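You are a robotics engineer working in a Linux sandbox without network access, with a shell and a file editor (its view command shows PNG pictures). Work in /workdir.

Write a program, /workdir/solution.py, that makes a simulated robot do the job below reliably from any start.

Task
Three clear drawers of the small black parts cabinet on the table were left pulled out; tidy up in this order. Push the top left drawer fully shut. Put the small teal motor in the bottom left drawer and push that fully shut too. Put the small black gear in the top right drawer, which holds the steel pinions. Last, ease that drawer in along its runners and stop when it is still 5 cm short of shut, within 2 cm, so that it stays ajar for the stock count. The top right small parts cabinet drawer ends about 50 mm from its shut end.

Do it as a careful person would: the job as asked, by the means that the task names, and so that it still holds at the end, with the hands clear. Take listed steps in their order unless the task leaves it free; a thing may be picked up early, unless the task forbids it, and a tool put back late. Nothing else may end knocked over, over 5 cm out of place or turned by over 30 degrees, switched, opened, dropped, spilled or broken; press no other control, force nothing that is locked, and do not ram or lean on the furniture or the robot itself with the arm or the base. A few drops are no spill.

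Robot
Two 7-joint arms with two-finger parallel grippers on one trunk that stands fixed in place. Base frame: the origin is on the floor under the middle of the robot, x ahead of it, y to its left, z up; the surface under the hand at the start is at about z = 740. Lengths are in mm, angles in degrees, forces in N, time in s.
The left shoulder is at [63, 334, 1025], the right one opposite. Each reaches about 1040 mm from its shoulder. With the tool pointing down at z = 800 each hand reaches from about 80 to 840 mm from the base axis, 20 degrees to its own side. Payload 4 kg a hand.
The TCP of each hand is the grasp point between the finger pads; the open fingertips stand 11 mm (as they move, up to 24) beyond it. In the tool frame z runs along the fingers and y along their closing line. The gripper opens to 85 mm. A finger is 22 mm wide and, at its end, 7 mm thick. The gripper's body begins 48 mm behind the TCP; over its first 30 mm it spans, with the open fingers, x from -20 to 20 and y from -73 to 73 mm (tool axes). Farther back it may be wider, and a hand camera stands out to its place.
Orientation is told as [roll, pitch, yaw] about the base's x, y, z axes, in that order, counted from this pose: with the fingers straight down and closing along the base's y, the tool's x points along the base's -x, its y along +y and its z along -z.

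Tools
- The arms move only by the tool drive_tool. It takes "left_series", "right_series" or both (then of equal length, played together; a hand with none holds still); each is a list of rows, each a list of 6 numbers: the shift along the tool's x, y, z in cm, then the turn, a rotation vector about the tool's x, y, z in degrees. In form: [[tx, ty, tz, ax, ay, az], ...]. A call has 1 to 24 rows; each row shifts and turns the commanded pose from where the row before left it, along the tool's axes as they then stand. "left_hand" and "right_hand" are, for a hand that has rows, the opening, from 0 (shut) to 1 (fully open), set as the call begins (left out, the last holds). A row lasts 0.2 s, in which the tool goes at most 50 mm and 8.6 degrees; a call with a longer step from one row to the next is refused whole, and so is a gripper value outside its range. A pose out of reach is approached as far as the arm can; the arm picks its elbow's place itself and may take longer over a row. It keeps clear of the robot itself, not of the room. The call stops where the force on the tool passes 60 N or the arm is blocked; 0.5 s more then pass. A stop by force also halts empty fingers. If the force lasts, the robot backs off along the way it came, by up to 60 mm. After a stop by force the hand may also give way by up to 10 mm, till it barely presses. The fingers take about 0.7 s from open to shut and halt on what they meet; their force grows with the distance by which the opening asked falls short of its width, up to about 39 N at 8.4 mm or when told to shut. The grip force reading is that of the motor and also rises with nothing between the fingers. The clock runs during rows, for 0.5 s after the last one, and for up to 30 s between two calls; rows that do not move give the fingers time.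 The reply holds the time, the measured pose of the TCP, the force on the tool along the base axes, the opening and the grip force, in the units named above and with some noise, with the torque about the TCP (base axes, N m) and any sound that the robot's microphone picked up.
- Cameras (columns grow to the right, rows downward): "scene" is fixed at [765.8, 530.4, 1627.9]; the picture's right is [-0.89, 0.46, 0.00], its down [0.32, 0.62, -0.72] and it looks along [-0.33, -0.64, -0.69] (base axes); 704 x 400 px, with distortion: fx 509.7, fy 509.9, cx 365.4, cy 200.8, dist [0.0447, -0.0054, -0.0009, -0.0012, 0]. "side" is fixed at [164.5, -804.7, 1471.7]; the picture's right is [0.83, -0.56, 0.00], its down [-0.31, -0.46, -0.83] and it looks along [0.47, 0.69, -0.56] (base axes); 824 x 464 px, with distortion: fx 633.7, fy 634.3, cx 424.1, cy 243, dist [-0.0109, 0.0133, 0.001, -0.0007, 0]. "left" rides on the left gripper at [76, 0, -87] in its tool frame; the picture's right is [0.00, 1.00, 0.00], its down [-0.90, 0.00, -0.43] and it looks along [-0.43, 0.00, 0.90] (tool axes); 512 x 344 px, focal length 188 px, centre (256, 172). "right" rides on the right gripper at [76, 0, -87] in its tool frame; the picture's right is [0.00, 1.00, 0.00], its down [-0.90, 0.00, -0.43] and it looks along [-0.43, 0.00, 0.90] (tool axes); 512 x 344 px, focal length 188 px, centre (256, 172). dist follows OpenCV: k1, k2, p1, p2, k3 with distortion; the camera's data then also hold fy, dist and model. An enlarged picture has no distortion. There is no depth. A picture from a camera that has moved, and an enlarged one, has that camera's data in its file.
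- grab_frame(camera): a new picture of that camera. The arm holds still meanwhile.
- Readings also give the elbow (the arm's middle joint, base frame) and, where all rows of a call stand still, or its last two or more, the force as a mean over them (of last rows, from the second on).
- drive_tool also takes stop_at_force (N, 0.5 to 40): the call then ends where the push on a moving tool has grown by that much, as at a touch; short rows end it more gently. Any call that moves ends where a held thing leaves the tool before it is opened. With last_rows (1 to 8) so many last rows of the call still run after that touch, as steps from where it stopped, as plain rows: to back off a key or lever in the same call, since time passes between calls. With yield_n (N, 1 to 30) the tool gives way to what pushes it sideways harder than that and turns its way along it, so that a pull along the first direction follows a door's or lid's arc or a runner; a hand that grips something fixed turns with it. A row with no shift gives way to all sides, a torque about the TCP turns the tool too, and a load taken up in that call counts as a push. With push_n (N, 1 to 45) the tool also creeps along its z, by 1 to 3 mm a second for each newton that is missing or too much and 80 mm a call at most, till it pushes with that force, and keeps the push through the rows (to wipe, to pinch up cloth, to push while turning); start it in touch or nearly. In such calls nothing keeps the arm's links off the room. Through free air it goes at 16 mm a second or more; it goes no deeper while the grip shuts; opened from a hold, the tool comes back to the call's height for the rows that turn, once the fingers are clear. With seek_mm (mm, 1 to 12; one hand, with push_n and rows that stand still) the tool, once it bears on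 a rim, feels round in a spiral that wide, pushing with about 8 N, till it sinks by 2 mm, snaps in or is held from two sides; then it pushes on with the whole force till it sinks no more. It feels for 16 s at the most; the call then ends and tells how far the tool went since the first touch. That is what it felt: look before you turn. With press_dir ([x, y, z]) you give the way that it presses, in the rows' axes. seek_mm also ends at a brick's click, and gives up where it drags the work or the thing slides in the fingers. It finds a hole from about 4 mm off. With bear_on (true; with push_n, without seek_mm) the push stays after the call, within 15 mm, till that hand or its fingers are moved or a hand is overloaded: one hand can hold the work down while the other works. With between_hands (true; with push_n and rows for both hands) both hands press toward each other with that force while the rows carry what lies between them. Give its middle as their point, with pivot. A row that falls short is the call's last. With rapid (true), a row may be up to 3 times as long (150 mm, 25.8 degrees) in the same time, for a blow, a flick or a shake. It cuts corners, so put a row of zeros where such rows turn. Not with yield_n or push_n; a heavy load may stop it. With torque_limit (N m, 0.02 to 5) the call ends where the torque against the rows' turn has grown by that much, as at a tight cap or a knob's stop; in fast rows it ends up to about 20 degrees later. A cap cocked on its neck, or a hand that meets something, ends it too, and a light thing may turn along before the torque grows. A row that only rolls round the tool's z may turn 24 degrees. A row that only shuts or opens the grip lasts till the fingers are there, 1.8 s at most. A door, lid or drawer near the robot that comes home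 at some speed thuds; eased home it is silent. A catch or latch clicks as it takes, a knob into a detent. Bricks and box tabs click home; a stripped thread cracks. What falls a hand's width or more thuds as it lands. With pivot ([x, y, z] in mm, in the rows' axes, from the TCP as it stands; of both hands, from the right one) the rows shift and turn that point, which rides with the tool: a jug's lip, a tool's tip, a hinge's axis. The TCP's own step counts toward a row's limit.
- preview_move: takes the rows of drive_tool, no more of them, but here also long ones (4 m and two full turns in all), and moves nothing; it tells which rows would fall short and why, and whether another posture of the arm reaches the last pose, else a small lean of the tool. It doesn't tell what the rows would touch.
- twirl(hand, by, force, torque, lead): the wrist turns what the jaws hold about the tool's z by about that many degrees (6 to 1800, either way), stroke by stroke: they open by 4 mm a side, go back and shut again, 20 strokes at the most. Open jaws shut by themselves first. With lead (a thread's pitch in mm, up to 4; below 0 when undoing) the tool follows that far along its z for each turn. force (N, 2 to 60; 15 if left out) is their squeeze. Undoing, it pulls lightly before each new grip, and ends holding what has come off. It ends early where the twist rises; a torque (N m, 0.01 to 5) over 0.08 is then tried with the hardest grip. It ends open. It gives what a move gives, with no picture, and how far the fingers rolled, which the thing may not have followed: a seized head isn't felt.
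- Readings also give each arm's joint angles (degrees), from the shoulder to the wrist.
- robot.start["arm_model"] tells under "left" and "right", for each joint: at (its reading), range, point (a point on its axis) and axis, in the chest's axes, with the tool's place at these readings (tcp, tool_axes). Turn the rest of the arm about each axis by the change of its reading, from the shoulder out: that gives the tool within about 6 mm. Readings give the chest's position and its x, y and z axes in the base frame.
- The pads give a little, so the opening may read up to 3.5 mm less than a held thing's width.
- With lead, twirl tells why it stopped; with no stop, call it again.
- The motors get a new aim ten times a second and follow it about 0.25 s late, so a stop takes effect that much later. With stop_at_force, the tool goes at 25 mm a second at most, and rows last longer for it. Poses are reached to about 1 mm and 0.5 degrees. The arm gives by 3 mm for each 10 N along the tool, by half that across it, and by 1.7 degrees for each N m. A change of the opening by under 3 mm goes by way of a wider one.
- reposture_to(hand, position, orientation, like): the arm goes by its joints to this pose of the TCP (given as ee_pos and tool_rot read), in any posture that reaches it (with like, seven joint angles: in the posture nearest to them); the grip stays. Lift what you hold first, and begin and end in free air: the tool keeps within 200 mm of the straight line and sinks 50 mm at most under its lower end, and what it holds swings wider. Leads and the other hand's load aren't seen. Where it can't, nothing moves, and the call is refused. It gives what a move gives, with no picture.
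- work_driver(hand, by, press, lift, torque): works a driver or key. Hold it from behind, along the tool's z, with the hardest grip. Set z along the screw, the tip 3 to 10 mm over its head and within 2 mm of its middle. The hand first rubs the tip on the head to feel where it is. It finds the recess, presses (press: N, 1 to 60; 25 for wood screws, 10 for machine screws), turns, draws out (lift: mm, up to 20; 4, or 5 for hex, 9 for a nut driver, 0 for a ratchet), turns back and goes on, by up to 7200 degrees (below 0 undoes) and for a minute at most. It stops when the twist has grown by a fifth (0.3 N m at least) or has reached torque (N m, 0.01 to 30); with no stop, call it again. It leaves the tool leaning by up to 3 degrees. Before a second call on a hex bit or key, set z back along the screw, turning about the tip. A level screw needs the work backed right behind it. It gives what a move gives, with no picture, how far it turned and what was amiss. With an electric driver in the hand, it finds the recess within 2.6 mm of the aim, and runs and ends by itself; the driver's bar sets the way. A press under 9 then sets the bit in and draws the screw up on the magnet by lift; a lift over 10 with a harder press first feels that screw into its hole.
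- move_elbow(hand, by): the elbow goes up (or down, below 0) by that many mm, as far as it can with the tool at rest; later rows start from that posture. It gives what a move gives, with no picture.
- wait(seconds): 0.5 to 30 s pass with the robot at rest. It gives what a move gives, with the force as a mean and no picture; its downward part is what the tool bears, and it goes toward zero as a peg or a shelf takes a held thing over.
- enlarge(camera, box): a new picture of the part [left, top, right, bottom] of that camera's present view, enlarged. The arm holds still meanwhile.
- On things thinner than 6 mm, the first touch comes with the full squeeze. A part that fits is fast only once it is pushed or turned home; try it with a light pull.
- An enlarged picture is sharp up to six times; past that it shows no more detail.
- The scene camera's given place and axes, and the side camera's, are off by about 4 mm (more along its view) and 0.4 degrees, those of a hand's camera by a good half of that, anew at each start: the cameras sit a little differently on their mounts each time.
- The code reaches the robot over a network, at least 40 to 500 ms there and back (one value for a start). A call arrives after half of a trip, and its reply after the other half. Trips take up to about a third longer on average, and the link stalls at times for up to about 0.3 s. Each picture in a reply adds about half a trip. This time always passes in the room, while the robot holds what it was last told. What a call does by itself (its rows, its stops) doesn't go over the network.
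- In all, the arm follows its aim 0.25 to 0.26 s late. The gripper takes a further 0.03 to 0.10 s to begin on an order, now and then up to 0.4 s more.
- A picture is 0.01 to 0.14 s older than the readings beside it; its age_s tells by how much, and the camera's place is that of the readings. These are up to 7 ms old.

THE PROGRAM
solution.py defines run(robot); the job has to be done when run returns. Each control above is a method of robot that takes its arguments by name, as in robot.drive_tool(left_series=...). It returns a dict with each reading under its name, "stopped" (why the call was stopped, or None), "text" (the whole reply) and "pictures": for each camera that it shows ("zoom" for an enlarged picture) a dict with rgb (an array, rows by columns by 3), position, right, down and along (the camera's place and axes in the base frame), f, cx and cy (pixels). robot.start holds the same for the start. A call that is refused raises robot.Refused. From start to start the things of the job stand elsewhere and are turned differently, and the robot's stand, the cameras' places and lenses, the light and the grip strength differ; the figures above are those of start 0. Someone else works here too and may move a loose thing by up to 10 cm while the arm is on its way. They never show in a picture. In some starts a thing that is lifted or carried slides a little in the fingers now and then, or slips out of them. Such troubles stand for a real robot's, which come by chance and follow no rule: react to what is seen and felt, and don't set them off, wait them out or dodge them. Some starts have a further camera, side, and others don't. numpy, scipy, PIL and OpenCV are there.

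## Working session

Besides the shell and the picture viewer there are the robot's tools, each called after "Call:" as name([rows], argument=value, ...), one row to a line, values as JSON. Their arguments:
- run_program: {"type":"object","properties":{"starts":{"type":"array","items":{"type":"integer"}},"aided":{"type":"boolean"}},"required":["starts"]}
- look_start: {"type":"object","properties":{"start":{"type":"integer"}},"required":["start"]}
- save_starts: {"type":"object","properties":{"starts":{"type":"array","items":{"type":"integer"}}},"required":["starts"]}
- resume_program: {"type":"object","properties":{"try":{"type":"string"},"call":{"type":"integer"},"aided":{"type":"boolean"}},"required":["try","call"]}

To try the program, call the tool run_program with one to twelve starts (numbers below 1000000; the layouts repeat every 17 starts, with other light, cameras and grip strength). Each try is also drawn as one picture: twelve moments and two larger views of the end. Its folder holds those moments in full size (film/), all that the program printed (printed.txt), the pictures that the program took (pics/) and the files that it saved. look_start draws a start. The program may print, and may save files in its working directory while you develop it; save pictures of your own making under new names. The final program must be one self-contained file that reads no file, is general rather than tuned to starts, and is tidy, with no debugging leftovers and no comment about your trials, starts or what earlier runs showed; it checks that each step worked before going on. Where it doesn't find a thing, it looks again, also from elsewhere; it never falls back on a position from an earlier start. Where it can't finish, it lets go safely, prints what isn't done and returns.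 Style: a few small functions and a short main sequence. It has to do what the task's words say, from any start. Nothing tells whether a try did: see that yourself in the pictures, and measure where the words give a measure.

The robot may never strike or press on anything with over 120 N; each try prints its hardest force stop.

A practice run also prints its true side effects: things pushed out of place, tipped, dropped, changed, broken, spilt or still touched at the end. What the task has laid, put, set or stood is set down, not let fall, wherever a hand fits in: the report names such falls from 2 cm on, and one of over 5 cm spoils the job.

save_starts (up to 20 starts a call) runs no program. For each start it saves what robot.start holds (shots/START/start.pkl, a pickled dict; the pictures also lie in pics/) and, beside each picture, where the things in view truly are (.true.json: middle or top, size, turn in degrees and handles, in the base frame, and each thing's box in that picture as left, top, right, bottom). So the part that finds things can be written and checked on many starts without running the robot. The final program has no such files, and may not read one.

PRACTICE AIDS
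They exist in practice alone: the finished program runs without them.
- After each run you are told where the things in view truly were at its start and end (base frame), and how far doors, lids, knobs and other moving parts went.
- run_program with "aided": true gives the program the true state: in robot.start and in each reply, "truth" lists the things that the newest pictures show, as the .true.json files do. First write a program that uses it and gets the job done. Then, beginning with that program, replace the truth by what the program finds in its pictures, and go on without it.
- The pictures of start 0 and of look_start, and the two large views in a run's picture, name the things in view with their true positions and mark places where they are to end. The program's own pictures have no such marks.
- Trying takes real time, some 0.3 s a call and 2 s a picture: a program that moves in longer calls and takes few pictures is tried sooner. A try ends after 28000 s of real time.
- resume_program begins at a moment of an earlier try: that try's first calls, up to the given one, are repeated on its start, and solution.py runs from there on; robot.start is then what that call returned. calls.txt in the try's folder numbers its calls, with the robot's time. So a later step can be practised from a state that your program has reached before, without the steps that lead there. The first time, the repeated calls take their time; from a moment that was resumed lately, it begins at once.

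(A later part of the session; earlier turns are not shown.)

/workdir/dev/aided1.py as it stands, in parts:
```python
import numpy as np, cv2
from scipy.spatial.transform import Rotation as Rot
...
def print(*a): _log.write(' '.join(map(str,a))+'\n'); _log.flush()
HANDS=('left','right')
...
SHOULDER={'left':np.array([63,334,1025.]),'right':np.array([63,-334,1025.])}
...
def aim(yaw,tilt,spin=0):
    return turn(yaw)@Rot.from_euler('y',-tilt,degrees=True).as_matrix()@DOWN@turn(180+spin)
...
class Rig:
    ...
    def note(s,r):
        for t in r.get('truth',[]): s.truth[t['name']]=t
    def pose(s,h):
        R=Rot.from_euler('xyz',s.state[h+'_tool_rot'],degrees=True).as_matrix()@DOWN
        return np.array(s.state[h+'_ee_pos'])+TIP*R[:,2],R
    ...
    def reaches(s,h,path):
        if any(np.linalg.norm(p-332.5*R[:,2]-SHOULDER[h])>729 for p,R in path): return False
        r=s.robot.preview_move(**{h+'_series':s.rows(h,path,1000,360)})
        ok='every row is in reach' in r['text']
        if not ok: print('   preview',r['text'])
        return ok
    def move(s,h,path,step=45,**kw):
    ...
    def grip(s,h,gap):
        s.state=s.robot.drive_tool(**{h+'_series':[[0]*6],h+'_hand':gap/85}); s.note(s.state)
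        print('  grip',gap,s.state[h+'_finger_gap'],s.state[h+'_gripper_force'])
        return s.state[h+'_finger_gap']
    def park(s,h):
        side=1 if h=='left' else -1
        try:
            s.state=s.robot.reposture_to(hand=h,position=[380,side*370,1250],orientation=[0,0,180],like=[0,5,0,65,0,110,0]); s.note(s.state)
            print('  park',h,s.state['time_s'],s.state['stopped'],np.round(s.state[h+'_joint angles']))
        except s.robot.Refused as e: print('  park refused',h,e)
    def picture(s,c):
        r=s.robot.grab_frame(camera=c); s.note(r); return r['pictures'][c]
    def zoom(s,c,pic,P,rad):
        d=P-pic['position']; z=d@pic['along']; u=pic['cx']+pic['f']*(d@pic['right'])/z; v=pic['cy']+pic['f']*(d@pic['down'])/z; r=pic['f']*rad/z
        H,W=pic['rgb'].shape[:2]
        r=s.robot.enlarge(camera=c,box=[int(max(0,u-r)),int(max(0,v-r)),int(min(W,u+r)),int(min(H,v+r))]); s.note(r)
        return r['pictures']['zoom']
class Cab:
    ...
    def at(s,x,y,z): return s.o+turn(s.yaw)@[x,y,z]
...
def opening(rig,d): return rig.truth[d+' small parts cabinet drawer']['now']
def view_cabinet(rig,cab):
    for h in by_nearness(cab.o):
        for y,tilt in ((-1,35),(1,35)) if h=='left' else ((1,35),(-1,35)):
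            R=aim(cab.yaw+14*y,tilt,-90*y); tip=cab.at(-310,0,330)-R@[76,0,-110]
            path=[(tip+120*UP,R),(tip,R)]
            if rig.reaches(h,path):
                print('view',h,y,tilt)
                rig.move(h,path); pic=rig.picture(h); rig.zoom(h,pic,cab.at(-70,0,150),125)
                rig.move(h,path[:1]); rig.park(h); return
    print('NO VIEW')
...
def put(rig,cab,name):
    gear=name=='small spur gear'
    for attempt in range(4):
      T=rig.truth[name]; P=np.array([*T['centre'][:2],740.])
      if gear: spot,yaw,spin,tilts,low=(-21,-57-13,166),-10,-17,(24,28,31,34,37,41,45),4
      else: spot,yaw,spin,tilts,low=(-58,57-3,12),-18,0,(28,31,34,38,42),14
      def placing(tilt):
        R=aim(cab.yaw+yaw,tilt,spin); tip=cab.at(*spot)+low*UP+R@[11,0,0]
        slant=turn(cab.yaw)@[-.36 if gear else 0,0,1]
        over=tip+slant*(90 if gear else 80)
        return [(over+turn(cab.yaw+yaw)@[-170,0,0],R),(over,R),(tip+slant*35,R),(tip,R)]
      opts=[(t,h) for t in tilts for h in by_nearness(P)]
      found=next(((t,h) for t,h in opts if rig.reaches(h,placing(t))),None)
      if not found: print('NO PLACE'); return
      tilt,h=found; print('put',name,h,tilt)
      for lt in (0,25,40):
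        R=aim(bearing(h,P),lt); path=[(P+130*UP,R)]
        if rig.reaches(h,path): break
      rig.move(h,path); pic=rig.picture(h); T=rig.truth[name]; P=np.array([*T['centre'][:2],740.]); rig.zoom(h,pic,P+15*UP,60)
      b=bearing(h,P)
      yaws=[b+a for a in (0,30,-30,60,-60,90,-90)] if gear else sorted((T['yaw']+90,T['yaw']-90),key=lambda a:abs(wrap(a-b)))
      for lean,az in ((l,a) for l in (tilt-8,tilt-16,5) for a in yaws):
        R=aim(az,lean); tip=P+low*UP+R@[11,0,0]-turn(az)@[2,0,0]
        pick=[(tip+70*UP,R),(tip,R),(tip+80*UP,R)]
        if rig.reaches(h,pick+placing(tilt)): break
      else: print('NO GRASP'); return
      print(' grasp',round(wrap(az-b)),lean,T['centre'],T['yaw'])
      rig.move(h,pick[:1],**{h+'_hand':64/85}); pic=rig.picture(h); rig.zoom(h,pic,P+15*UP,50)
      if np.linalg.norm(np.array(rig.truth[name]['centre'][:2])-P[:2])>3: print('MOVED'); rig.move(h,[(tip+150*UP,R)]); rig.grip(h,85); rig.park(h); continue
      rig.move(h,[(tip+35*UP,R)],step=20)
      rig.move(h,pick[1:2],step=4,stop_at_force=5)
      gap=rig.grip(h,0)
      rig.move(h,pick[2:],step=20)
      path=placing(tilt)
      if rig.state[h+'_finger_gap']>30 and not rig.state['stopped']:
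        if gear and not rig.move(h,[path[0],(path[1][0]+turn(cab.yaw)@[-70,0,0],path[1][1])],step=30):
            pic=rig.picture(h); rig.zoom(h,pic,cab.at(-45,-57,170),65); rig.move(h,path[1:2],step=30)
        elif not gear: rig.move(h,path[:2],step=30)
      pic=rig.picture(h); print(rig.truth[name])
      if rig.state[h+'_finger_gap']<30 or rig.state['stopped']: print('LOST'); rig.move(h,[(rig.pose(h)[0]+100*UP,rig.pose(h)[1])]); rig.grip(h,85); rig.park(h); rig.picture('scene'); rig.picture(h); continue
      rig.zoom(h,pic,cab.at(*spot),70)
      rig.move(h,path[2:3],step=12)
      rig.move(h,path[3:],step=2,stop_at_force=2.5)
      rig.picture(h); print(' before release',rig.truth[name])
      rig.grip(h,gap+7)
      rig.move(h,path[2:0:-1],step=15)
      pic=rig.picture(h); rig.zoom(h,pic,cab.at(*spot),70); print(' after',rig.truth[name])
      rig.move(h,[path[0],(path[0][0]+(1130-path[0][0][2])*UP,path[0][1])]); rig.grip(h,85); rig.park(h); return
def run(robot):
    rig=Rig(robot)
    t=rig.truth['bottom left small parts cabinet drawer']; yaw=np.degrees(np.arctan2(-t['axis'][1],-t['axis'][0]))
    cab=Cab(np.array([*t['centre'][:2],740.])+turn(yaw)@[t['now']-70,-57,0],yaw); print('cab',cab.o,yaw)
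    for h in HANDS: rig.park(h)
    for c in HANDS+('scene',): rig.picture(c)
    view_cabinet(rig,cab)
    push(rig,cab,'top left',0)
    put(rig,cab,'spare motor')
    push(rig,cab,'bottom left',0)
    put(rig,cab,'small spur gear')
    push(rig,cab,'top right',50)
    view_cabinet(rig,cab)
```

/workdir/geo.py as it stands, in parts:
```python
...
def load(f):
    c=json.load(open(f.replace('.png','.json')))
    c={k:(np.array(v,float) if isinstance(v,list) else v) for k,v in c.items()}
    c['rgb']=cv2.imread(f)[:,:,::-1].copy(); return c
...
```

View /workdir/v/a.jpg

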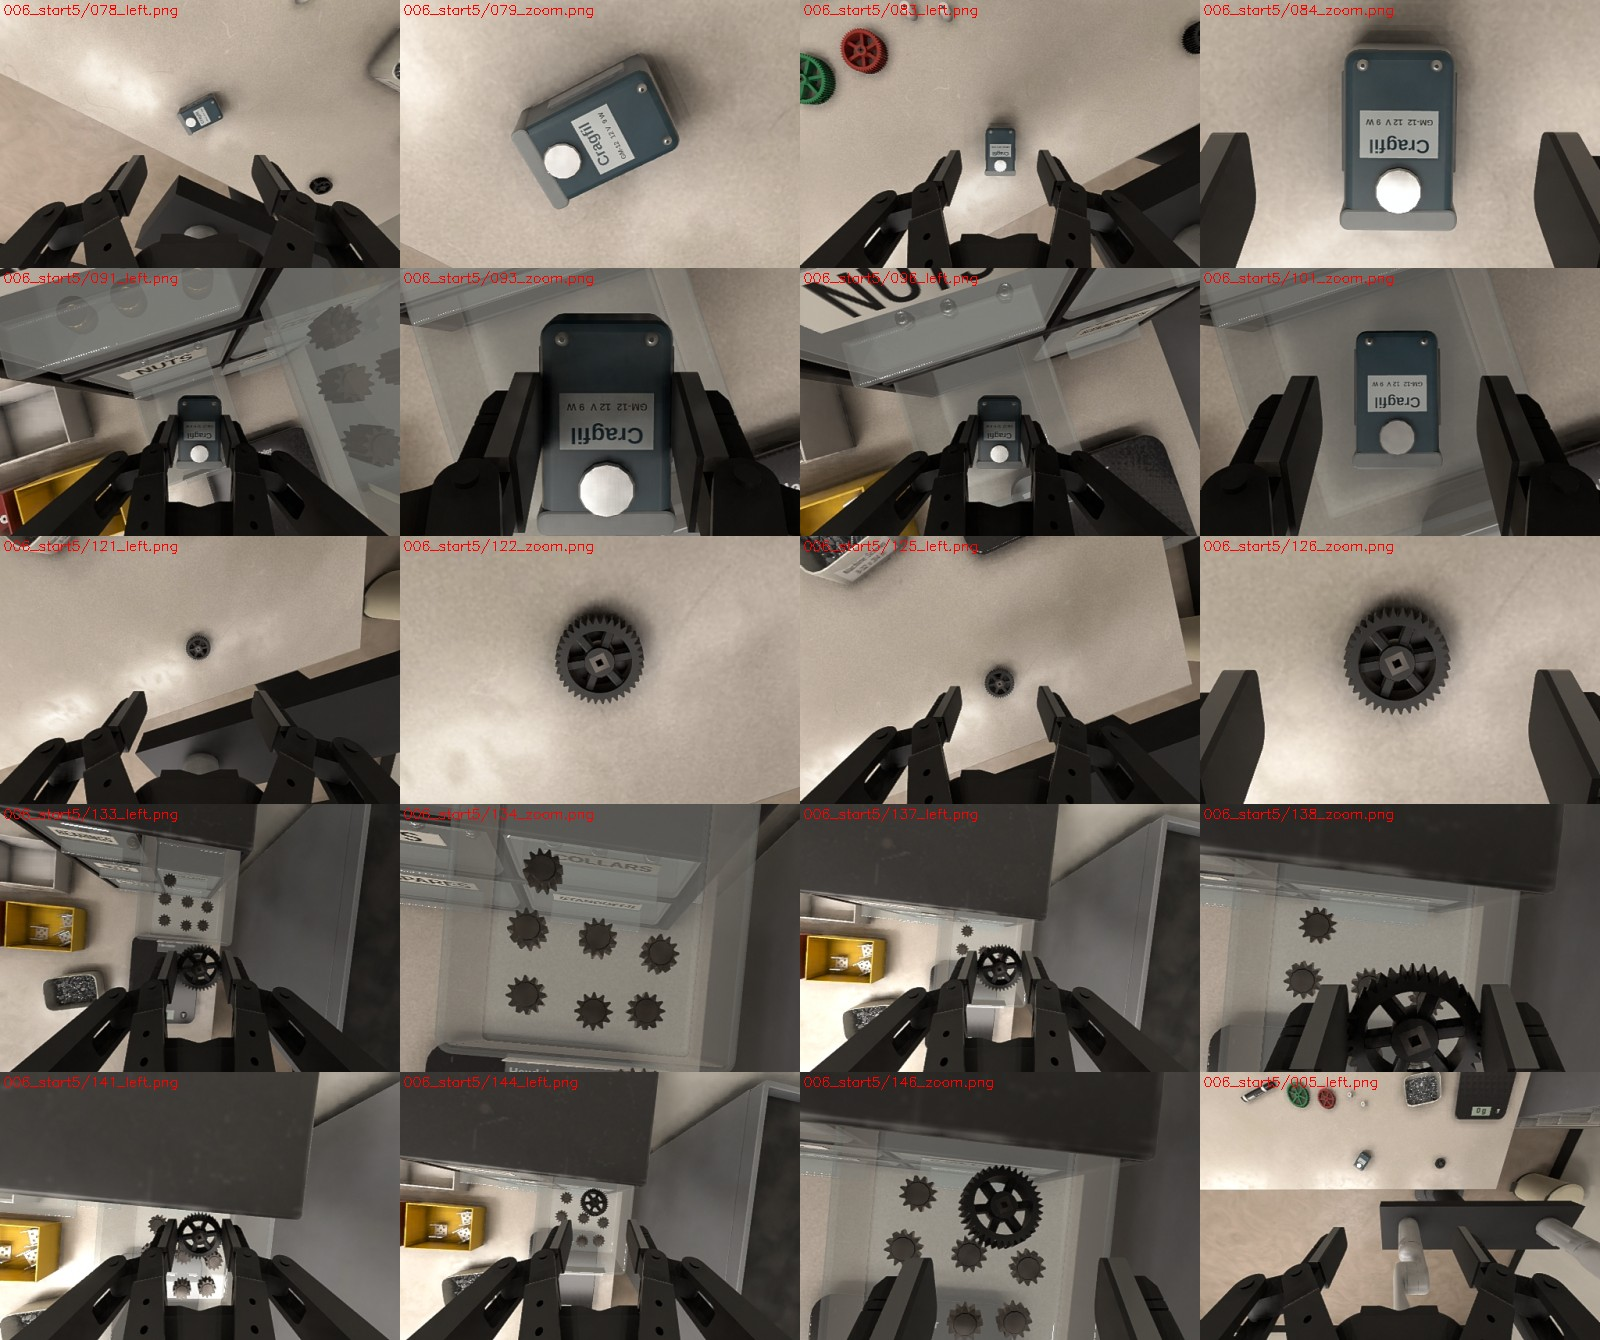

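```bash
cd /workdir; python - <<'E'
s=open('dev/aided1.py').read()
s=s.replace("import numpy as np, cv2","import numpy as np, cv2, pickle\nOBS=[]")
s=s.replace("if any(np.linalg.norm(p-332.5*R[:,2]-SHOULDER[h])>729 for p,R in path)","if any(not 275<np.linalg.norm(p-332.5*R[:,2]-SHOULDER[h])<729 for p,R in path)")
s=s.replace("""    def picture(s,c):
        r=s.robot.grab_frame(camera=c); s.note(r); return r['pictures'][c]
    def zoom(s,c,pic,P,rad):""","""    def keep(s,tag,c,pic):
        OBS.append(dict(tag=tag,cam=c,pic=pic,truth=dict(s.truth),pose=s.pose(c) if c in HANDS else None)); return pic
    def picture(s,c,tag=''):
        r=s.robot.grab_frame(camera=c); s.note(r); return s.keep(tag,c,r['pictures'][c])
    def zoom(s,c,pic,P,rad,tag=''):""")
s=s.replace("""        r=s.robot.enlarge(camera=c,box=[int(max(0,u-r)),int(max(0,v-r)),int(min(W,u+r)),int(min(H,v+r))]); s.note(r)
        return r['pictures']['zoom']""","""        if not (0<u<W and 0<v<H and z>0): return
        r=s.robot.enlarge(camera=c,box=[int(max(0,u-r)),int(max(0,v-r)),int(min(W,u+r)),int(min(H,v+r))]); s.note(r)
        return s.keep('z'+tag,c,r['pictures']['zoom'])""")
s=s.replace("tip=cab.at(-310,0,330)-R@[76,0,-110]","tip=cab.at(-350,0,350)-R@[76,0,-110]")
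s=s.replace("rig.move(h,path); pic=rig.picture(h); rig.zoom(h,pic,cab.at(-70,0,150),125)","rig.move(h,path); pic=rig.picture(h,'close'); rig.zoom(h,pic,cab.at(-60,0,150),145,'close')")
s=s.replace("rig.move(h,path); pic=rig.picture(h); T=rig.truth[name]; P=np.array([*T['centre'][:2],740.]); rig.zoom(h,pic,P+15*UP,60)","rig.move(h,path); pic=rig.picture(h,'look '+name); T=rig.truth[name]; P=np.array([*T['centre'][:2],740.]); rig.zoom(h,pic,P+15*UP,70,'look '+name)")
s=s.replace("pic=rig.picture(h); rig.zoom(h,pic,P+15*UP,50)","pic=rig.picture(h,'hover '+name); rig.zoom(h,pic,P+15*UP,60,'hover '+name)")
s=s.replace("      gap=rig.grip(h,0)\n      rig.move(h,pick[2:],step=20)\n","      pic=rig.picture(h,'down '+name); rig.zoom(h,pic,P+15*UP,60,'down '+name)\n      gap=rig.grip(h,0)\n      rig.move(h,pick[2:],step=20)\n      pic=rig.picture(h,'held '+name); rig.zoom(h,pic,rig.pose(h)[0],50,'held '+name)\n")
s=s.replace("pic=rig.picture(h); rig.zoom(h,pic,cab.at(-45,-57,170),65)","pic=rig.picture(h,'pinions'); rig.zoom(h,pic,cab.at(-50,-57,170),70,'pinions')")
s=s.replace("pic=rig.picture(h); print(rig.truth[name])","pic=rig.picture(h,'over '+name); print(rig.truth[name])")
s=s.replace("      rig.zoom(h,pic,cab.at(*spot),70)\n      rig.move(h,path[2:3]","      rig.move(h,path[2:3]")
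s=s.replace("rig.picture(h); print(' before release'","rig.picture(h,'low '+name); print(' before release'")
s=s.replace("pic=rig.picture(h); rig.zoom(h,pic,cab.at(*spot),70); print(' after'","pic=rig.picture(h,'after '+name); rig.zoom(h,pic,cab.at(*spot),70,'after '+name); print(' after'")
s=s.replace("range(4)","range(6)")
s=s.replace("""    for c in HANDS+('scene',): rig.picture(c)
""","""    fixed=[c for c in robot.start['pictures'] if c not in HANDS]
    for c in list(HANDS)+fixed:
        pic=rig.picture(c,'park')
        for n in ('spare motor','small spur gear'): rig.zoom(c,pic,np.array(rig.truth[n]['centre']),70,'park '+n)
    for h,side in zip(HANDS,(1,-1)):
        rig.move(h,[(np.array([500,side*330,1270.]),aim(-15*side,55))])
    for h in list(HANDS)+fixed:
        pic=rig.picture(h,'survey'); rig.zoom(h,pic,cab.at(-50,0,140),180,'survey')
    for h in HANDS: rig.park(h)
""")
s=s.replace("    put(rig,cab,'spare motor')\n","    view_cabinet(rig,cab)\n    put(rig,cab,'spare motor')\n").replace("    put(rig,cab,'small spur gear')\n","    view_cabinet(rig,cab)\n    put(rig,cab,'small spur gear')\n")
s+="\n    pickle.dump(dict(cab=(cab.o,cab.yaw),obs=OBS),open('obs.pkl','wb'))\n"
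open('dev/aided2.py','w').write(s); open('solution.py','w').write(s)
E
python -c "import ast;ast.parse(open('/workdir/solution.py').read())"; df -h . | tail -1
```

```text
/dev/vda        252G  1.5G   80G   2% /
```

Call:
run_program(starts=[19,20,21,23,24,27,30,31,32,33], aided=true)

```text
start 19: the program ran to its end; ended at 258 s after 161 calls; force stops 0; side effects: none; picture: runs/007_start19/film.png
truly, at the start (base frame, mm): top left small parts cabinet drawer middle [870.0, -73.0, 925.0], slid to 80.0 (shut 0.0, open 117.0); spare motor middle [326.0, 60.0, 756.0], turned 83.0 degrees; bottom left small parts cabinet drawer inside top [841.0, -73.0, 752.0], turned -90.0 degrees; bottom left small parts cabinet drawer middle [840.0, -73.0, 770.0], slid to 110.0 (shut 0.0, open 117.0); small spur gear middle [541.0, 120.0, 746.0], turned 85.0 degrees; top right small parts cabinet drawer inside top [841.0, -187.0, 906.0], turned -90.0 degrees; top right small parts cabinet drawer middle [840.0, -187.0, 925.0], slid to 110.0 (shut 0.0, open 117.0)
truly, at the end (base frame, mm): top left small parts cabinet drawer middle [950.0, -73.0, 925.0], slid to -0.0 (shut 0.0, open 117.0); spare motor middle [935.0, -77.0, 768.0], turned 72.0 degrees; bottom left small parts cabinet drawer inside top [951.0, -73.0, 752.0], turned -90.0 degrees; bottom left small parts cabinet drawer middle [950.0, -73.0, 770.0], slid to -0.0 (shut 0.0, open 117.0); small spur gear middle [916.0, -199.0, 913.0], turned 49.0 degrees; top right small parts cabinet drawer inside top [901.0, -187.0, 906.0], turned -90.0 degrees; top right small parts cabinet drawer middle [900.0, -187.0, 925.0], slid to 50.1 (shut 0.0, open 117.0)
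truly, parts that move: top left small parts cabinet drawer slides from 0 (shut) to 117 (open) mm: 80 at the start, -0 to 80 on the way, -0 at the end; bottom left small parts cabinet drawer slides from 0 (shut) to 117 (open) mm: 110 at the start, -0 to 110 on the way, -0 at the end; top right small parts cabinet drawer slides from 0 (shut) to 117 (open) mm: 110 at the start, 50.1 to 111.2 on the way, 50.1 at the end; parts scale tare button slides from 0 (shut) to 2 (open) mm: -0 at the start, -0 to -0 on the way, -0 at the end; middle left small parts cabinet drawer slides from 0 (shut) to 117 (open) mm: 0 at the start, 0 to 0 on the way, 0 at the end

start 20: the program ran to its end; ended at 217 s after 139 calls; force stops 0; side effects: none; picture: runs/007_start20/film.png
truly, at the start (base frame, mm): top left small parts cabinet drawer middle [770.0, -73.0, 925.0], slid to 80.0 (shut 0.0, open 117.0); spare motor middle [382.0, 259.0, 756.0], turned -80.0 degrees; bottom left small parts cabinet drawer inside top [741.0, -73.0, 752.0], turned -90.0 degrees; bottom left small parts cabinet drawer middle [740.0, -73.0, 770.0], slid to 110.0 (shut 0.0, open 117.0); small spur gear middle [346.0, 26.0, 746.0], turned 30.0 degrees; top right small parts cabinet drawer inside top [741.0, -187.0, 906.0], turned -90.0 degrees; top right small parts cabinet drawer middle [740.0, -187.0, 925.0], slid to 110.0 (shut 0.0, open 117.0); screw tub middle [530.0, 50.0, 758.0], turned -80.0 degrees
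truly, at the end (base frame, mm): top left small parts cabinet drawer middle [850.0, -73.0, 925.0], slid to -0.0 (shut 0.0, open 117.0); spare motor middle [836.0, -76.0, 768.0], turned 73.0 degrees; bottom left small parts cabinet drawer inside top [851.0, -73.0, 752.0], turned -90.0 degrees; bottom left small parts cabinet drawer middle [850.0, -73.0, 770.0], slid to -0.0 (shut 0.0, open 117.0); small spur gear middle [817.0, -198.0, 913.0], turned -21.0 degrees; top right small parts cabinet drawer inside top [803.0, -187.0, 906.0], turned -90.0 degrees; top right small parts cabinet drawer middle [802.0, -187.0, 925.0], slid to 48.0 (shut 0.0, open 117.0)
truly, parts that move: top left small parts cabinet drawer slides from 0 (shut) to 117 (open) mm: 80 at the start, -0 to 80 on the way, -0 at the end; bottom left small parts cabinet drawer slides from 0 (shut) to 117 (open) mm: 110 at the start, -0 to 110 on the way, -0 at the end; top right small parts cabinet drawer slides from 0 (shut) to 117 (open) mm: 110 at the start, 48 to 110 on the way, 48 at the end; parts scale tare button slides from 0 (shut) to 2 (open) mm: -0 at the start, -0 to -0 on the way, -0 at the end; middle left small parts cabinet drawer slides from 0 (shut) to 117 (open) mm: 0 at the start, 0 to 0 on the way, 0 at the end

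start 21: the program ran to its end; ended at 216 s after 139 calls; force stops 0; side effects: none; picture: runs/007_start21/film.png
truly, at the start (base frame, mm): top left small parts cabinet drawer middle [770.0, -73.0, 925.0], slid to 80.0 (shut 0.0, open 117.0); spare motor middle [327.0, 139.0, 756.0], turned -136.0 degrees; bottom left small parts cabinet drawer inside top [741.0, -73.0, 752.0], turned -90.0 degrees; bottom left small parts cabinet drawer middle [740.0, -73.0, 770.0], slid to 110.0 (shut 0.0, open 117.0); small spur gear middle [431.0, 23.0, 746.0], turned -73.0 degrees; top right small parts cabinet drawer inside top [741.0, -187.0, 906.0], turned -90.0 degrees; top right small parts cabinet drawer middle [740.0, -187.0, 925.0], slid to 110.0 (shut 0.0, open 117.0); screw tub middle [530.0, 50.0, 758.0], turned -80.0 degrees; nylon spacer middle [495.0, 240.0, 749.0], turned -90.0 degrees
truly, at the end (base frame, mm): top left small parts cabinet drawer middle [850.0, -73.0, 925.0], slid to -0.0 (shut 0.0, open 117.0); spare motor middle [836.0, -77.0, 768.0], turned 72.0 degrees; bottom left small parts cabinet drawer inside top [851.0, -73.0, 752.0], turned -90.0 degrees; bottom left small parts cabinet drawer middle [850.0, -73.0, 770.0], slid to -0.0 (shut 0.0, open 117.0); small spur gear middle [817.0, -201.0, 913.0], turned -111.0 degrees; top right small parts cabinet drawer inside top [802.0, -187.0, 906.0], turned -90.0 degrees; top right small parts cabinet drawer middle [801.0, -187.0, 925.0], slid to 49.1 (shut 0.0, open 117.0)
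truly, parts that move: top left small parts cabinet drawer slides from 0 (shut) to 117 (open) mm: 80 at the start, -0 to 80 on the way, -0 at the end; bottom left small parts cabinet drawer slides from 0 (shut) to 117 (open) mm: 110 at the start, -0 to 110.2 on the way, -0 at the end; top right small parts cabinet drawer slides from 0 (shut) to 117 (open) mm: 110 at the start, 49.1 to 110.3 on the way, 49.1 at the end; parts scale tare button slides from 0 (shut) to 2 (open) mm: -0 at the start, -0 to -0 on the way, -0 at the end; middle left small parts cabinet drawer slides from 0 (shut) to 117 (open) mm: 0 at the start, 0 to 0 on the way, 0 at the end

start 23: the program ran to its end; ended at 213 s after 138 calls; force stops 0; side effects: none; picture: runs/007_start23/film.png
truly, at the start (base frame, mm): top left small parts cabinet drawer middle [870.0, -73.0, 925.0], slid to 80.0 (shut 0.0, open 117.0); spare motor middle [426.0, 172.0, 756.0], turned -101.0 degrees; bottom left small parts cabinet drawer inside top [841.0, -73.0, 752.0], turned -90.0 degrees; bottom left small parts cabinet drawer middle [840.0, -73.0, 770.0], slid to 110.0 (shut 0.0, open 117.0); small spur gear middle [383.0, -48.0, 746.0], turned 2.0 degrees; top right small parts cabinet drawer inside top [841.0, -187.0, 906.0], turned -90.0 degrees; top right small parts cabinet drawer middle [840.0, -187.0, 925.0], slid to 110.0 (shut 0.0, open 117.0); parts scale tare button middle [574.0, -205.0, 759.0], slid to -0.0 (shut 0.0, open 2.0)
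truly, at the end (base frame, mm): top left small parts cabinet drawer middle [950.0, -73.0, 925.0], slid to -0.0 (shut 0.0, open 117.0); spare motor middle [935.0, -76.0, 768.0], turned -109.0 degrees; bottom left small parts cabinet drawer middle [950.0, -73.0, 770.0], slid to -0.0 (shut 0.0, open 117.0); small spur gear middle [916.0, -200.0, 913.0], turned -34.0 degrees; top right small parts cabinet drawer middle [901.0, -187.0, 925.0], slid to 48.5 (shut 0.0, open 117.0)
truly, parts that move: top left small parts cabinet drawer slides from 0 (shut) to 117 (open) mm: 80 at the start, -0 to 80 on the way, -0 at the end; bottom left small parts cabinet drawer slides from 0 (shut) to 117 (open) mm: 110 at the start, -0 to 110 on the way, -0 at the end; top right small parts cabinet drawer slides from 0 (shut) to 117 (open) mm: 110 at the start, 48.5 to 110 on the way, 48.5 at the end; parts scale tare button slides from 0 (shut) to 2 (open) mm: -0 at the start, -0 to -0 on the way, -0 at the end; middle left small parts cabinet drawer slides from 0 (shut) to 117 (open) mm: 0 at the start, 0 to 0 on the way, 0 at the end

start 24: the program ran to its end; ended at 201 s after 138 calls; force stops 0; side effects: none; picture: runs/007_start24/film.png
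truly, at the start (base frame, mm): top left small parts cabinet drawer middle [920.0, -23.0, 925.0], slid to 80.0 (shut 0.0, open 117.0); spare motor middle [464.0, 62.0, 756.0], turned 38.0 degrees; bottom left small parts cabinet drawer inside top [891.0, -23.0, 752.0], turned -90.0 degrees; bottom left small parts cabinet drawer middle [890.0, -23.0, 770.0], slid to 110.0 (shut 0.0, open 117.0); small spur gear middle [573.0, 70.0, 746.0], turned -149.0 degrees; top right small parts cabinet drawer inside top [891.0, -137.0, 906.0], turned -90.0 degrees; top right small parts cabinet drawer middle [890.0, -137.0, 925.0], slid to 110.0 (shut 0.0, open 117.0)
truly, at the end (base frame, mm): top left small parts cabinet drawer middle [1000.0, -23.0, 925.0], slid to -0.0 (shut 0.0, open 117.0); spare motor middle [986.0, -29.0, 768.0], turned 75.0 degrees; bottom left small parts cabinet drawer middle [1000.0, -23.0, 770.0], slid to -0.0 (shut 0.0, open 117.0); small spur gear middle [965.0, -149.0, 913.0], turned 179.0 degrees; top right small parts cabinet drawer inside top [952.0, -137.0, 906.0], turned -90.0 degrees; top right small parts cabinet drawer middle [950.0, -137.0, 925.0], slid to 49.6 (shut 0.0, open 117.0)
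truly, parts that move: top left small parts cabinet drawer slides from 0 (shut) to 117 (open) mm: 80 at the start, -0 to 80 on the way, -0 at the end; bottom left small parts cabinet drawer slides from 0 (shut) to 117 (open) mm: 110 at the start, -0 to 110.3 on the way, -0 at the end; top right small parts cabinet drawer slides from 0 (shut) to 117 (open) mm: 110 at the start, 49.6 to 110.7 on the way, 49.6 at the end; parts scale tare button slides from 0 (shut) to 2 (open) mm: -0 at the start, -0 to -0 on the way, -0 at the end; middle left small parts cabinet drawer slides from 0 (shut) to 117 (open) mm: 0 at the start, 0 to 0 on the way, 0 at the end

start 27: the program ran to its end; ended at 292 s after 161 calls; force stops 0; side effects: none; picture: runs/007_start27/film.png
truly, at the start (base frame, mm): top left small parts cabinet drawer middle [920.0, -23.0, 925.0], slid to 80.0 (shut 0.0, open 117.0); spare motor middle [476.0, 210.0, 756.0], turned -162.0 degrees; bottom left small parts cabinet drawer inside top [891.0, -23.0, 752.0], turned -90.0 degrees; bottom left small parts cabinet drawer middle [890.0, -23.0, 770.0], slid to 110.0 (shut 0.0, open 117.0); small spur gear middle [399.0, 26.0, 746.0], turned 171.0 degrees; top right small parts cabinet drawer inside top [891.0, -137.0, 906.0], turned -90.0 degrees; top right small parts cabinet drawer middle [890.0, -137.0, 925.0], slid to 110.0 (shut 0.0, open 117.0)
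truly, at the end (base frame, mm): top left small parts cabinet drawer middle [1000.0, -23.0, 925.0], slid to -0.0 (shut 0.0, open 117.0); spare motor middle [984.0, -26.0, 768.0], turned -106.0 degrees; bottom left small parts cabinet drawer inside top [1002.0, -23.0, 752.0], turned -90.0 degrees; bottom left small parts cabinet drawer middle [1000.0, -23.0, 770.0], slid to -0.0 (shut 0.0, open 117.0); small spur gear middle [964.0, -151.0, 913.0], turned 134.0 degrees; top right small parts cabinet drawer inside top [952.0, -137.0, 906.0], turned -90.0 degrees; top right small parts cabinet drawer middle [950.0, -137.0, 925.0], slid to 50.0 (shut 0.0, open 117.0)
truly, parts that move: top left small parts cabinet drawer slides from 0 (shut) to 117 (open) mm: 80 at the start, -0 to 80 on the way, -0 at the end; bottom left small parts cabinet drawer slides from 0 (shut) to 117 (open) mm: 110 at the start, -0 to 110.6 on the way, -0 at the end; top right small parts cabinet drawer slides from 0 (shut) to 117 (open) mm: 110 at the start, 50 to 111.4 on the way, 50 at the end; parts scale tare button slides from 0 (shut) to 2 (open) mm: -0 at the start, -0 to -0 on the way, -0 at the end; middle left small parts cabinet drawer slides from 0 (shut) to 117 (open) mm: 0 at the start, 0 to 0 on the way, 0 at the end

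start 30: the program ran to its end; ended at 217 s after 138 calls; force stops 0; side effects: none; picture: runs/007_start30/film.png
truly, at the start (base frame, mm): top left small parts cabinet drawer middle [870.0, -173.0, 925.0], slid to 80.0 (shut 0.0, open 117.0); spare motor middle [379.0, -121.0, 756.0], turned -69.0 degrees; bottom left small parts cabinet drawer inside top [841.0, -173.0, 752.0], turned -90.0 degrees; bottom left small parts cabinet drawer middle [840.0, -173.0, 770.0], slid to 110.0 (shut 0.0, open 117.0); small spur gear middle [498.0, -46.0, 746.0], turned 33.0 degrees; top right small parts cabinet drawer inside top [841.0, -287.0, 906.0], turned -90.0 degrees; top right small parts cabinet drawer middle [840.0, -287.0, 925.0], slid to 110.0 (shut 0.0, open 117.0); parts scale tare button middle [574.0, -305.0, 759.0], slid to -0.0 (shut 0.0, open 2.0)
truly, at the end (base frame, mm): top left small parts cabinet drawer middle [950.0, -173.0, 925.0], slid to -0.0 (shut 0.0, open 117.0); spare motor middle [933.0, -178.0, 768.0], turned -110.0 degrees; bottom left small parts cabinet drawer middle [950.0, -173.0, 770.0], slid to -0.0 (shut 0.0, open 117.0); small spur gear middle [913.0, -301.0, 913.0], turned 6.0 degrees; top right small parts cabinet drawer inside top [901.0, -287.0, 906.0], turned -90.0 degrees; top right small parts cabinet drawer middle [899.0, -287.0, 925.0], slid to 51.0 (shut 0.0, open 117.0)
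truly, parts that move: top left small parts cabinet drawer slides from 0 (shut) to 117 (open) mm: 80 at the start, -0 to 80 on the way, -0 at the end; bottom left small parts cabinet drawer slides from 0 (shut) to 117 (open) mm: 110 at the start, -0 to 110 on the way, -0 at the end; top right small parts cabinet drawer slides from 0 (shut) to 117 (open) mm: 110 at the start, 51 to 110.5 on the way, 51 at the end; parts scale tare button slides from 0 (shut) to 2 (open) mm: -0 at the start, -0 to -0 on the way, -0 at the end; middle left small parts cabinet drawer slides from 0 (shut) to 117 (open) mm: 0 at the start, 0 to 0 on the way, 0 at the end

start 31: the program ran to its end; ended at 215 s after 137 calls; force stops 0; side effects: none; picture: runs/007_start31/film.png
truly, at the start (base frame, mm): top left small parts cabinet drawer middle [870.0, 327.0, 925.0], slid to 80.0 (shut 0.0, open 117.0); spare motor middle [524.0, 511.0, 756.0], turned -52.0 degrees; bottom left small parts cabinet drawer inside top [842.0, 327.0, 752.0], turned -90.0 degrees; bottom left small parts cabinet drawer middle [840.0, 327.0, 770.0], slid to 110.0 (shut 0.0, open 117.0); small spur gear middle [378.0, 380.0, 746.0], turned 150.0 degrees; top right small parts cabinet drawer inside top [842.0, 213.0, 906.0], turned -90.0 degrees; top right small parts cabinet drawer middle [840.0, 213.0, 925.0], slid to 110.0 (shut 0.0, open 117.0)
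truly, at the end (base frame, mm): top left small parts cabinet drawer middle [950.0, 327.0, 925.0], slid to -0.0 (shut 0.0, open 117.0); spare motor middle [936.0, 321.0, 768.0], turned -110.0 degrees; bottom left small parts cabinet drawer middle [950.0, 327.0, 770.0], slid to -0.0 (shut 0.0, open 117.0); small spur gear middle [915.0, 200.0, 913.0], turned 84.0 degrees; top right small parts cabinet drawer middle [900.0, 213.0, 925.0], slid to 49.5 (shut 0.0, open 117.0); hand brush middle [660.0, -300.0, 999.0], turned -90.0 degrees
truly, parts that move: top left small parts cabinet drawer slides from 0 (shut) to 117 (open) mm: 80 at the start, -0 to 80 on the way, -0 at the end; bottom left small parts cabinet drawer slides from 0 (shut) to 117 (open) mm: 110 at the start, -0 to 110 on the way, -0 at the end; top right small parts cabinet drawer slides from 0 (shut) to 117 (open) mm: 110 at the start, 49.5 to 110 on the way, 49.5 at the end; parts scale tare button slides from 0 (shut) to 2 (open) mm: -0 at the start, -0 to -0 on the way, -0 at the end; middle left small parts cabinet drawer slides from 0 (shut) to 117 (open) mm: 0 at the start, 0 to 0 on the way, 0 at the end

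start 32: the program ran to its end; ended at 244 s after 138 calls; force stops 0; side effects: none; picture: runs/007_start32/film.png
truly, at the start (base frame, mm): top left small parts cabinet drawer middle [870.0, -173.0, 925.0], slid to 80.0 (shut 0.0, open 117.0); spare motor middle [375.0, -40.0, 756.0], turned 71.0 degrees; bottom left small parts cabinet drawer inside top [841.0, -173.0, 752.0], turned -90.0 degrees; bottom left small parts cabinet drawer middle [840.0, -173.0, 770.0], slid to 110.0 (shut 0.0, open 117.0); small spur gear middle [528.0, -104.0, 746.0], turned 25.0 degrees; top right small parts cabinet drawer inside top [841.0, -287.0, 906.0], turned -90.0 degrees; top right small parts cabinet drawer middle [840.0, -287.0, 925.0], slid to 110.0 (shut 0.0, open 117.0); parts scale tare button middle [574.0, -305.0, 759.0], slid to -0.0 (shut 0.0, open 2.0)
truly, at the end (base frame, mm): top left small parts cabinet drawer middle [950.0, -173.0, 925.0], slid to -0.0 (shut 0.0, open 117.0); spare motor middle [935.0, -180.0, 768.0], turned 70.0 degrees; bottom left small parts cabinet drawer inside top [951.0, -173.0, 752.0], turned -90.0 degrees; bottom left small parts cabinet drawer middle [950.0, -173.0, 770.0], slid to -0.0 (shut 0.0, open 117.0); small spur gear middle [917.0, -300.0, 913.0], turned 6.0 degrees; top right small parts cabinet drawer inside top [904.0, -287.0, 906.0], turned -90.0 degrees; top right small parts cabinet drawer middle [902.0, -287.0, 925.0], slid to 47.9 (shut 0.0, open 117.0)
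truly, parts that move: top left small parts cabinet drawer slides from 0 (shut) to 117 (open) mm: 80 at the start, -0 to 80 on the way, -0 at the end; bottom left small parts cabinet drawer slides from 0 (shut) to 117 (open) mm: 110 at the start, -0 to 110.2 on the way, -0 at the end; top right small parts cabinet drawer slides from 0 (shut) to 117 (open) mm: 110 at the start, 47.9 to 110.8 on the way, 47.9 at the end; parts scale tare button slides from 0 (shut) to 2 (open) mm: -0 at the start, -0 to -0 on the way, -0 at the end; middle left small parts cabinet drawer slides from 0 (shut) to 117 (open) mm: 0 at the start, 0 to 0 on the way, 0 at the end

start 33: the program ran to its end; ended at 229 s after 138 calls; force stops 0; side effects: none; picture: runs/007_start33/film.png
truly, at the start (base frame, mm): top left small parts cabinet drawer middle [820.0, -223.0, 925.0], slid to 80.0 (shut 0.0, open 117.0); spare motor middle [315.0, 48.0, 756.0], turned 11.0 degrees; bottom left small parts cabinet drawer inside top [791.0, -223.0, 752.0], turned -90.0 degrees; bottom left small parts cabinet drawer middle [790.0, -223.0, 770.0], slid to 110.0 (shut 0.0, open 117.0); small spur gear middle [431.0, -125.0, 746.0], turned 164.0 degrees; top right small parts cabinet drawer inside top [791.0, -337.0, 906.0], turned -90.0 degrees; top right small parts cabinet drawer middle [790.0, -337.0, 925.0], slid to 110.0 (shut 0.0, open 117.0); nylon spacer middle [545.0, 90.0, 749.0], turned -90.0 degrees; nylon spacer middle [570.0, 130.0, 749.0], turned -90.0 degrees
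truly, at the end (base frame, mm): top left small parts cabinet drawer middle [900.0, -223.0, 925.0], slid to -0.0 (shut 0.0, open 117.0); spare motor middle [884.0, -225.0, 768.0], turned -108.0 degrees; bottom left small parts cabinet drawer inside top [901.0, -223.0, 752.0], turned -90.0 degrees; bottom left small parts cabinet drawer middle [900.0, -223.0, 770.0], slid to -0.0 (shut 0.0, open 117.0); small spur gear middle [865.0, -350.0, 913.0], turned 136.0 degrees; top right small parts cabinet drawer inside top [852.0, -337.0, 906.0], turned -90.0 degrees; top right small parts cabinet drawer middle [850.0, -337.0, 925.0], slid to 49.5 (shut 0.0, open 117.0)
truly, parts that move: top left small parts cabinet drawer slides from 0 (shut) to 117 (open) mm: 80 at the start, -0 to 80 on the way, -0 at the end; bottom left small parts cabinet drawer slides from 0 (shut) to 117 (open) mm: 110 at the start, -0 to 110 on the way, -0 at the end; top right small parts cabinet drawer slides from 0 (shut) to 117 (open) mm: 110 at the start, 49.5 to 110 on the way, 49.5 at the end; parts scale tare button slides from 0 (shut) to 2 (open) mm: -0 at the start, -0 to -0 on the way, -0 at the end; middle left small parts cabinet drawer slides from 0 (shut) to 117 (open) mm: 0 at the start, 0 to 0 on the way, 0 at the end
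```

```bash
cd /workdir; for s in 19 20 21 23 24 27 30 31 32 33; do echo == $s $(grep -E "^(cab|view|push|put| grasp|LOST|MOVED|NO)" runs/007_start$s/log.txt | cut -c1-28 | uniq| tr '\n' '|'); done; grep -A14 -B12 -E "LOST|MOVED" runs/007_start19/log.txt | cut -c1-170 | head -60;  grep -B8 -E "LOST|MOVED" runs/007_start27/log.txt | cut -c1-170; ls -la runs/007_start19/obs.pkl
cat > obs.py <<'E'
import pickle,glob,numpy as np,cv2
def runs(pat='runs/007_*'):
    for d in sorted(glob.glob(pat)):
        try: o=pickle.load(open(d+'/obs.pkl','rb'))
        except FileNotFoundError: continue
        yield d.split('start')[-1],o
def sheet(items,out,nc,w):
    ims=[]
    for name,rgb in items:
        im=np.ascontiguousarray(np.clip(rgb,0,255).astype(np.uint8)[:,:,::-1] if rgb.ndim==3 else cv2.cvtColor(np.clip(rgb,0,255).astype(np.uint8),cv2.COLOR_GRAY2BGR)); h=int(im.shape[0]*w/im.shape[1])
        im=cv2.resize(im,(w,h),interpolation=cv2.INTER_AREA if w<im.shape[1] else cv2.INTER_CUBIC)
        cv2.putText(im,name,(3,12),0,0.42,(0,0,255),1); ims.append(im)
    H=max(i.shape[0] for i in ims)
    ims=[np.pad(i,((0,H-i.shape[0]),(0,0),(0,0))) for i in ims]
    while len(ims)%nc: ims.append(ims[0]*0)
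    cv2.imwrite(out,np.vstack([np.hstack(ims[r:r+nc]) for r in range(0,len(ims),nc)]),[1,88])
E
python - <<'E'
from obs import *
it=[]
for s,o in list(runs())[::2]:
    for b in o['obs']:
        if b['tag'] in('survey','zsurvey') and b['cam'] in('left','right'): it.append((s+b['cam'],b['pic']['rgb']))
sheet(it,'v/a.jpg',4,400)
E
```

```text
== 19 cab [ 880. -130. 740.] -0.0|view right 1 35|push top left right 55 0|view right 1 35|put spare motor right 28| grasp -63 20 [326.0, 60.0, |LOST|put spare motor right 28| grasp -47 20 [377.0, 5.0, 7|push bottom left right 55 0|view right 1 35|put small spur gear right 24| grasp 0 16 [541.0, 120.0, 7|push top right right 55 0|view right 1 35|
== 20 cab [ 780. -130. 740.] -0.0|view right 1 35|push top left right 55 0|view right 1 35|put spare motor left 28| grasp -157 20 [382.0, 259.0|push bottom left right 55 0|view right 1 35|put small spur gear right 24| grasp 0 16 [346.0, 26.0, 74|push top right right 55 0|view right 1 35|
== 21 cab [ 780. -130. 740.] -0.0|view right 1 35|push top left right 55 0|view right 1 35|put spare motor left 28| grasp 170 20 [327.0, 139.0,|push bottom left right 55 0|view right 1 35|put small spur gear right 24| grasp 0 16 [431.0, 23.0, 74|push top right right 55 0|view right 1 35|
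== 23 cab [ 880. -130. 740.] -0.0|view right 1 35|push top left right 55 0|view right 1 35|put spare motor right 28| grasp -65 20 [426.0, 172.0,|push bottom left right 55 0|view right 1 35|put small spur gear right 24| grasp 0 16 [383.0, -48.0, 7|push top right right 55 0|view right 1 35|
== 24 cab [930. -80. 740.] -0.0|view right 1 35|push top left right 55 0|view right 1 35|put spare motor left 34| grasp -18 26 [464.0, 62.0, |push bottom left right 55 0|view right 1 35|put small spur gear right 34| grasp 0 26 [573.0, 70.0, 74|push top right right 55 0|view right 1 35|
== 27 cab [930. -80. 740.] -0.0|view right 1 35|push top left right 55 0|view right 1 35|put spare motor left 34| grasp -55 26 [476.0, 210.0,|LOST|put spare motor left 34| grasp -46 26 [473.0, 218.0,|push bottom left right 55 0|view right 1 35|put small spur gear right 34| grasp 0 26 [399.0, 26.0, 74|push top right right 55 0|view right 1 35|
== 30 cab [ 880. -230. 740.] -0.0|view right 1 35|push top left right 55 0|view right 1 35|put spare motor right 28| grasp -13 20 [379.0, -121.0|push bottom left right 55 0|view right 1 35|put small spur gear right 24| grasp 0 16 [498.0, -46.0, 7|push top right right 55 0|view right 1 35|
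== 31 cab [880. 270. 740.] -0.0|view left -1 35|push top left left 55 0|view left -1 35|put spare motor left 28| grasp 17 20 [524.0, 511.0, |push bottom left left 55 0|view left -1 35|put small spur gear left 24| grasp 60 16 [378.0, 380.0, |push top right left 55 0|view left -1 35|
== 32 cab [ 880. -230. 740.] -0.0|view right 1 35|push top left right 55 0|view right 1 35|put spare motor right 28| grasp -62 20 [375.0, -40.0,|push bottom left right 55 0|view right 1 35|put small spur gear right 24| grasp 0 16 [528.0, -104.0, |push top right right 55 0|view right 1 35|
== 33 cab [ 830. -280. 740.] -0.0|view right 1 35|push top left right 55 0|view right 1 35|put spare motor right 28| grasp 44 20 [315.0, 48.0, 7|push bottom left right 55 0|view right 1 35|put small spur gear right 24| grasp 0 16 [431.0, -125.0, |push top right right 55 0|view right 1 35|
  right t=74.5 tip [ 609.6 -186.9  998.2] err 2.3 0.1  [0.0, 0.7, 0.6] 85.2 [  6  15 -12 106  10  25  80] elbow z 1432.5 
  right t=76.5 tip [ 608.8 -189.  1122.3] err 2.5 0.1  [-0.4, 0.0, 0.0] 85.2 [  2  10 -15  89   5  47  86] elbow z 1439.9 
  park right 81.4 None [ -5.   4.   3.  65.  -0. 111.   7.]
put spare motor right 28
  right t=85.4 tip [322.8  61.8 873.2] err 4.9 0.4  [0.1, -0.4, 0.5] 85.2 [ 39  33 -26  94  16  56 -14] elbow z 1376.8 
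 grasp -63 20 [326.0, 60.0, 756.0] 83.0
  right t=88.8 tip [335.   58.4 827.4] err 1.0 0.4  [0.1, 0.2, -0.5] 64.6 [ 72  33   7 106  25  38 -93] elbow z 1377.7 
  right t=90.6 tip [333.2  58.4 793. ] err 1.2 0.2  [-0.5, 0.4, 0.3] 64.6 [ 74  37   9 108  26  33 -96] elbow z 1362.8 
  right t=93.1 tip [336.6  59.3 757.1] err 2.5 0.2  [-0.3, 0.4, 0.1] 64.6 [ 75  42  11 109  27  28 -98] elbow z 1337.9 
  grip 0 0.0 30.4
  right t=97.1 tip [334.4  59.7 838.1] err 0.8 0.2  [0.2, 0.0, -0.4] 0.0 [ 74  32   8 106  24  39 -93] elbow z 1382.4 
{'name': 'spare motor', 'centre': [377.0, 5.0, 756.0], 'size': [39.0, 62.0, 33.0], 'yaw': 90.0, 'tilt': 0, 'foot_top_z': [740.0, 773.0]}
LOST
  right t=99.7 tip [335.4  59.4 938.4] err 1.1 0.1  [-0.5, 0.5, 0.0] 0.0 [ 72  23   6  98  21  55 -85] elbow z 1411.7 
  grip 85 85.1 0.0
  park right 107.0 None [  1.   4.   9.  65.  -0. 111.   8.]
put spare motor right 28
  right t=111.5 tip [376.    7.5 871.3] err 3.0 0.6  [-0.5, -0.2, 0.6] 85.1 [ 36  31 -16  96   9  54  -8] elbow z 1385.5 
 grasp -47 20 [377.0, 5.0, 756.0] 90.0
  right t=114.6 tip [385.4   5.1 827.8] err 0.2 0.4  [0.4, 0.2, 0.0] 64.0 [ 68  30  15 114  20  28 -73] elbow z 1388.5 
  right t=116.5 tip [386.4   3.8 793.8] err 2.0 0.4  [0.0, 0.8, 0.6] 64.0 [ 70  34  17 116  21  21 -76] elbow z 1371.6 
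  right t=119.2 tip [384.7   5.2 757.8] err 0.6 0.3  [0.8, 0.4, 0.0] 64.0 [ 70  39  18 117  21  15 -77] elbow z 1350.8 
  grip 0 38.0 41.2
  right t=123.3 tip [384.7   4.7 837.8] err 0.7 0.3  [0.9, 0.1, -1.7] 38.0 [ 68  28  15 113  19  29 -72] elbow z 1395.2 
  right t=128.6 tip [831.2 -79.7 851.1] err 0.7 0.3  [0.2, 0.5, -1.8] 38.0 [ 29  65  12  36   9  59 -47] elbow z 1203.4 
{'name': 'spare motor', 'centre': [824.0, -77.0, 849.0], 'size': [39.0, 62.0, 33.0], 'yaw': 72.0, 'tilt': 8, 'foot_top_z': [829.0, 870.0]}
  right t=130.5 tip [830.8 -77.8 806.9] err 1.5 0.3  [0.3, 0.0, -1.3] 38.0 [ 29  68  13  39   9  54 -49] elbow z 1184.6 
  left t=98.0 tip [475.  210.5 870.4] err 1.2 0.2  [-0.8, -0.3, 0.1] 85.0 [ 12  27  -6 102   4  51  -2] elbow z 1400.5 
 grasp -55 26 [476.0, 210.0, 756.0] -162.0
  left t=102.2 tip [478.4 202.  828.9] err 0.5 0.2  [0.6, -1.4, -0.2] 64.3 [-32  37 -42 117  -1  24  70] elbow z 1364.1 
  left t=104.8 tip [479.  202.9 793.2] err 0.9 0.2  [0.3, 0.6, 0.0] 64.3 [-30  42 -40 119   1  18  71] elbow z 1343.2 
  left t=107.6 tip [478.2 202.2 759.4] err 0.7 0.1  [0.1, -0.6, 0.0] 64.3 [-28  46 -37 120   3  13  71] elbow z 1319.8 
  grip 0 37.8 41.5
  left t=113.4 tip [478.3 203.2 837.7] err 1.3 0.2 stopped in row 4 (left hand): the held thing left the tool; the commanded pose is now the measured one [0.2, -0.7, -0.1
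{'name': 'spare motor', 'centre': [473.0, 218.0, 756.0], 'size': [39.0, 62.0, 33.0], 'yaw': -152.0, 'tilt': 0, 'foot_top_z': [740.0, 773.0]}
LOST
-rw-r--r-- 1 agent agent 39441729 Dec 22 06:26 runs/007_start19/obs.pkl
```

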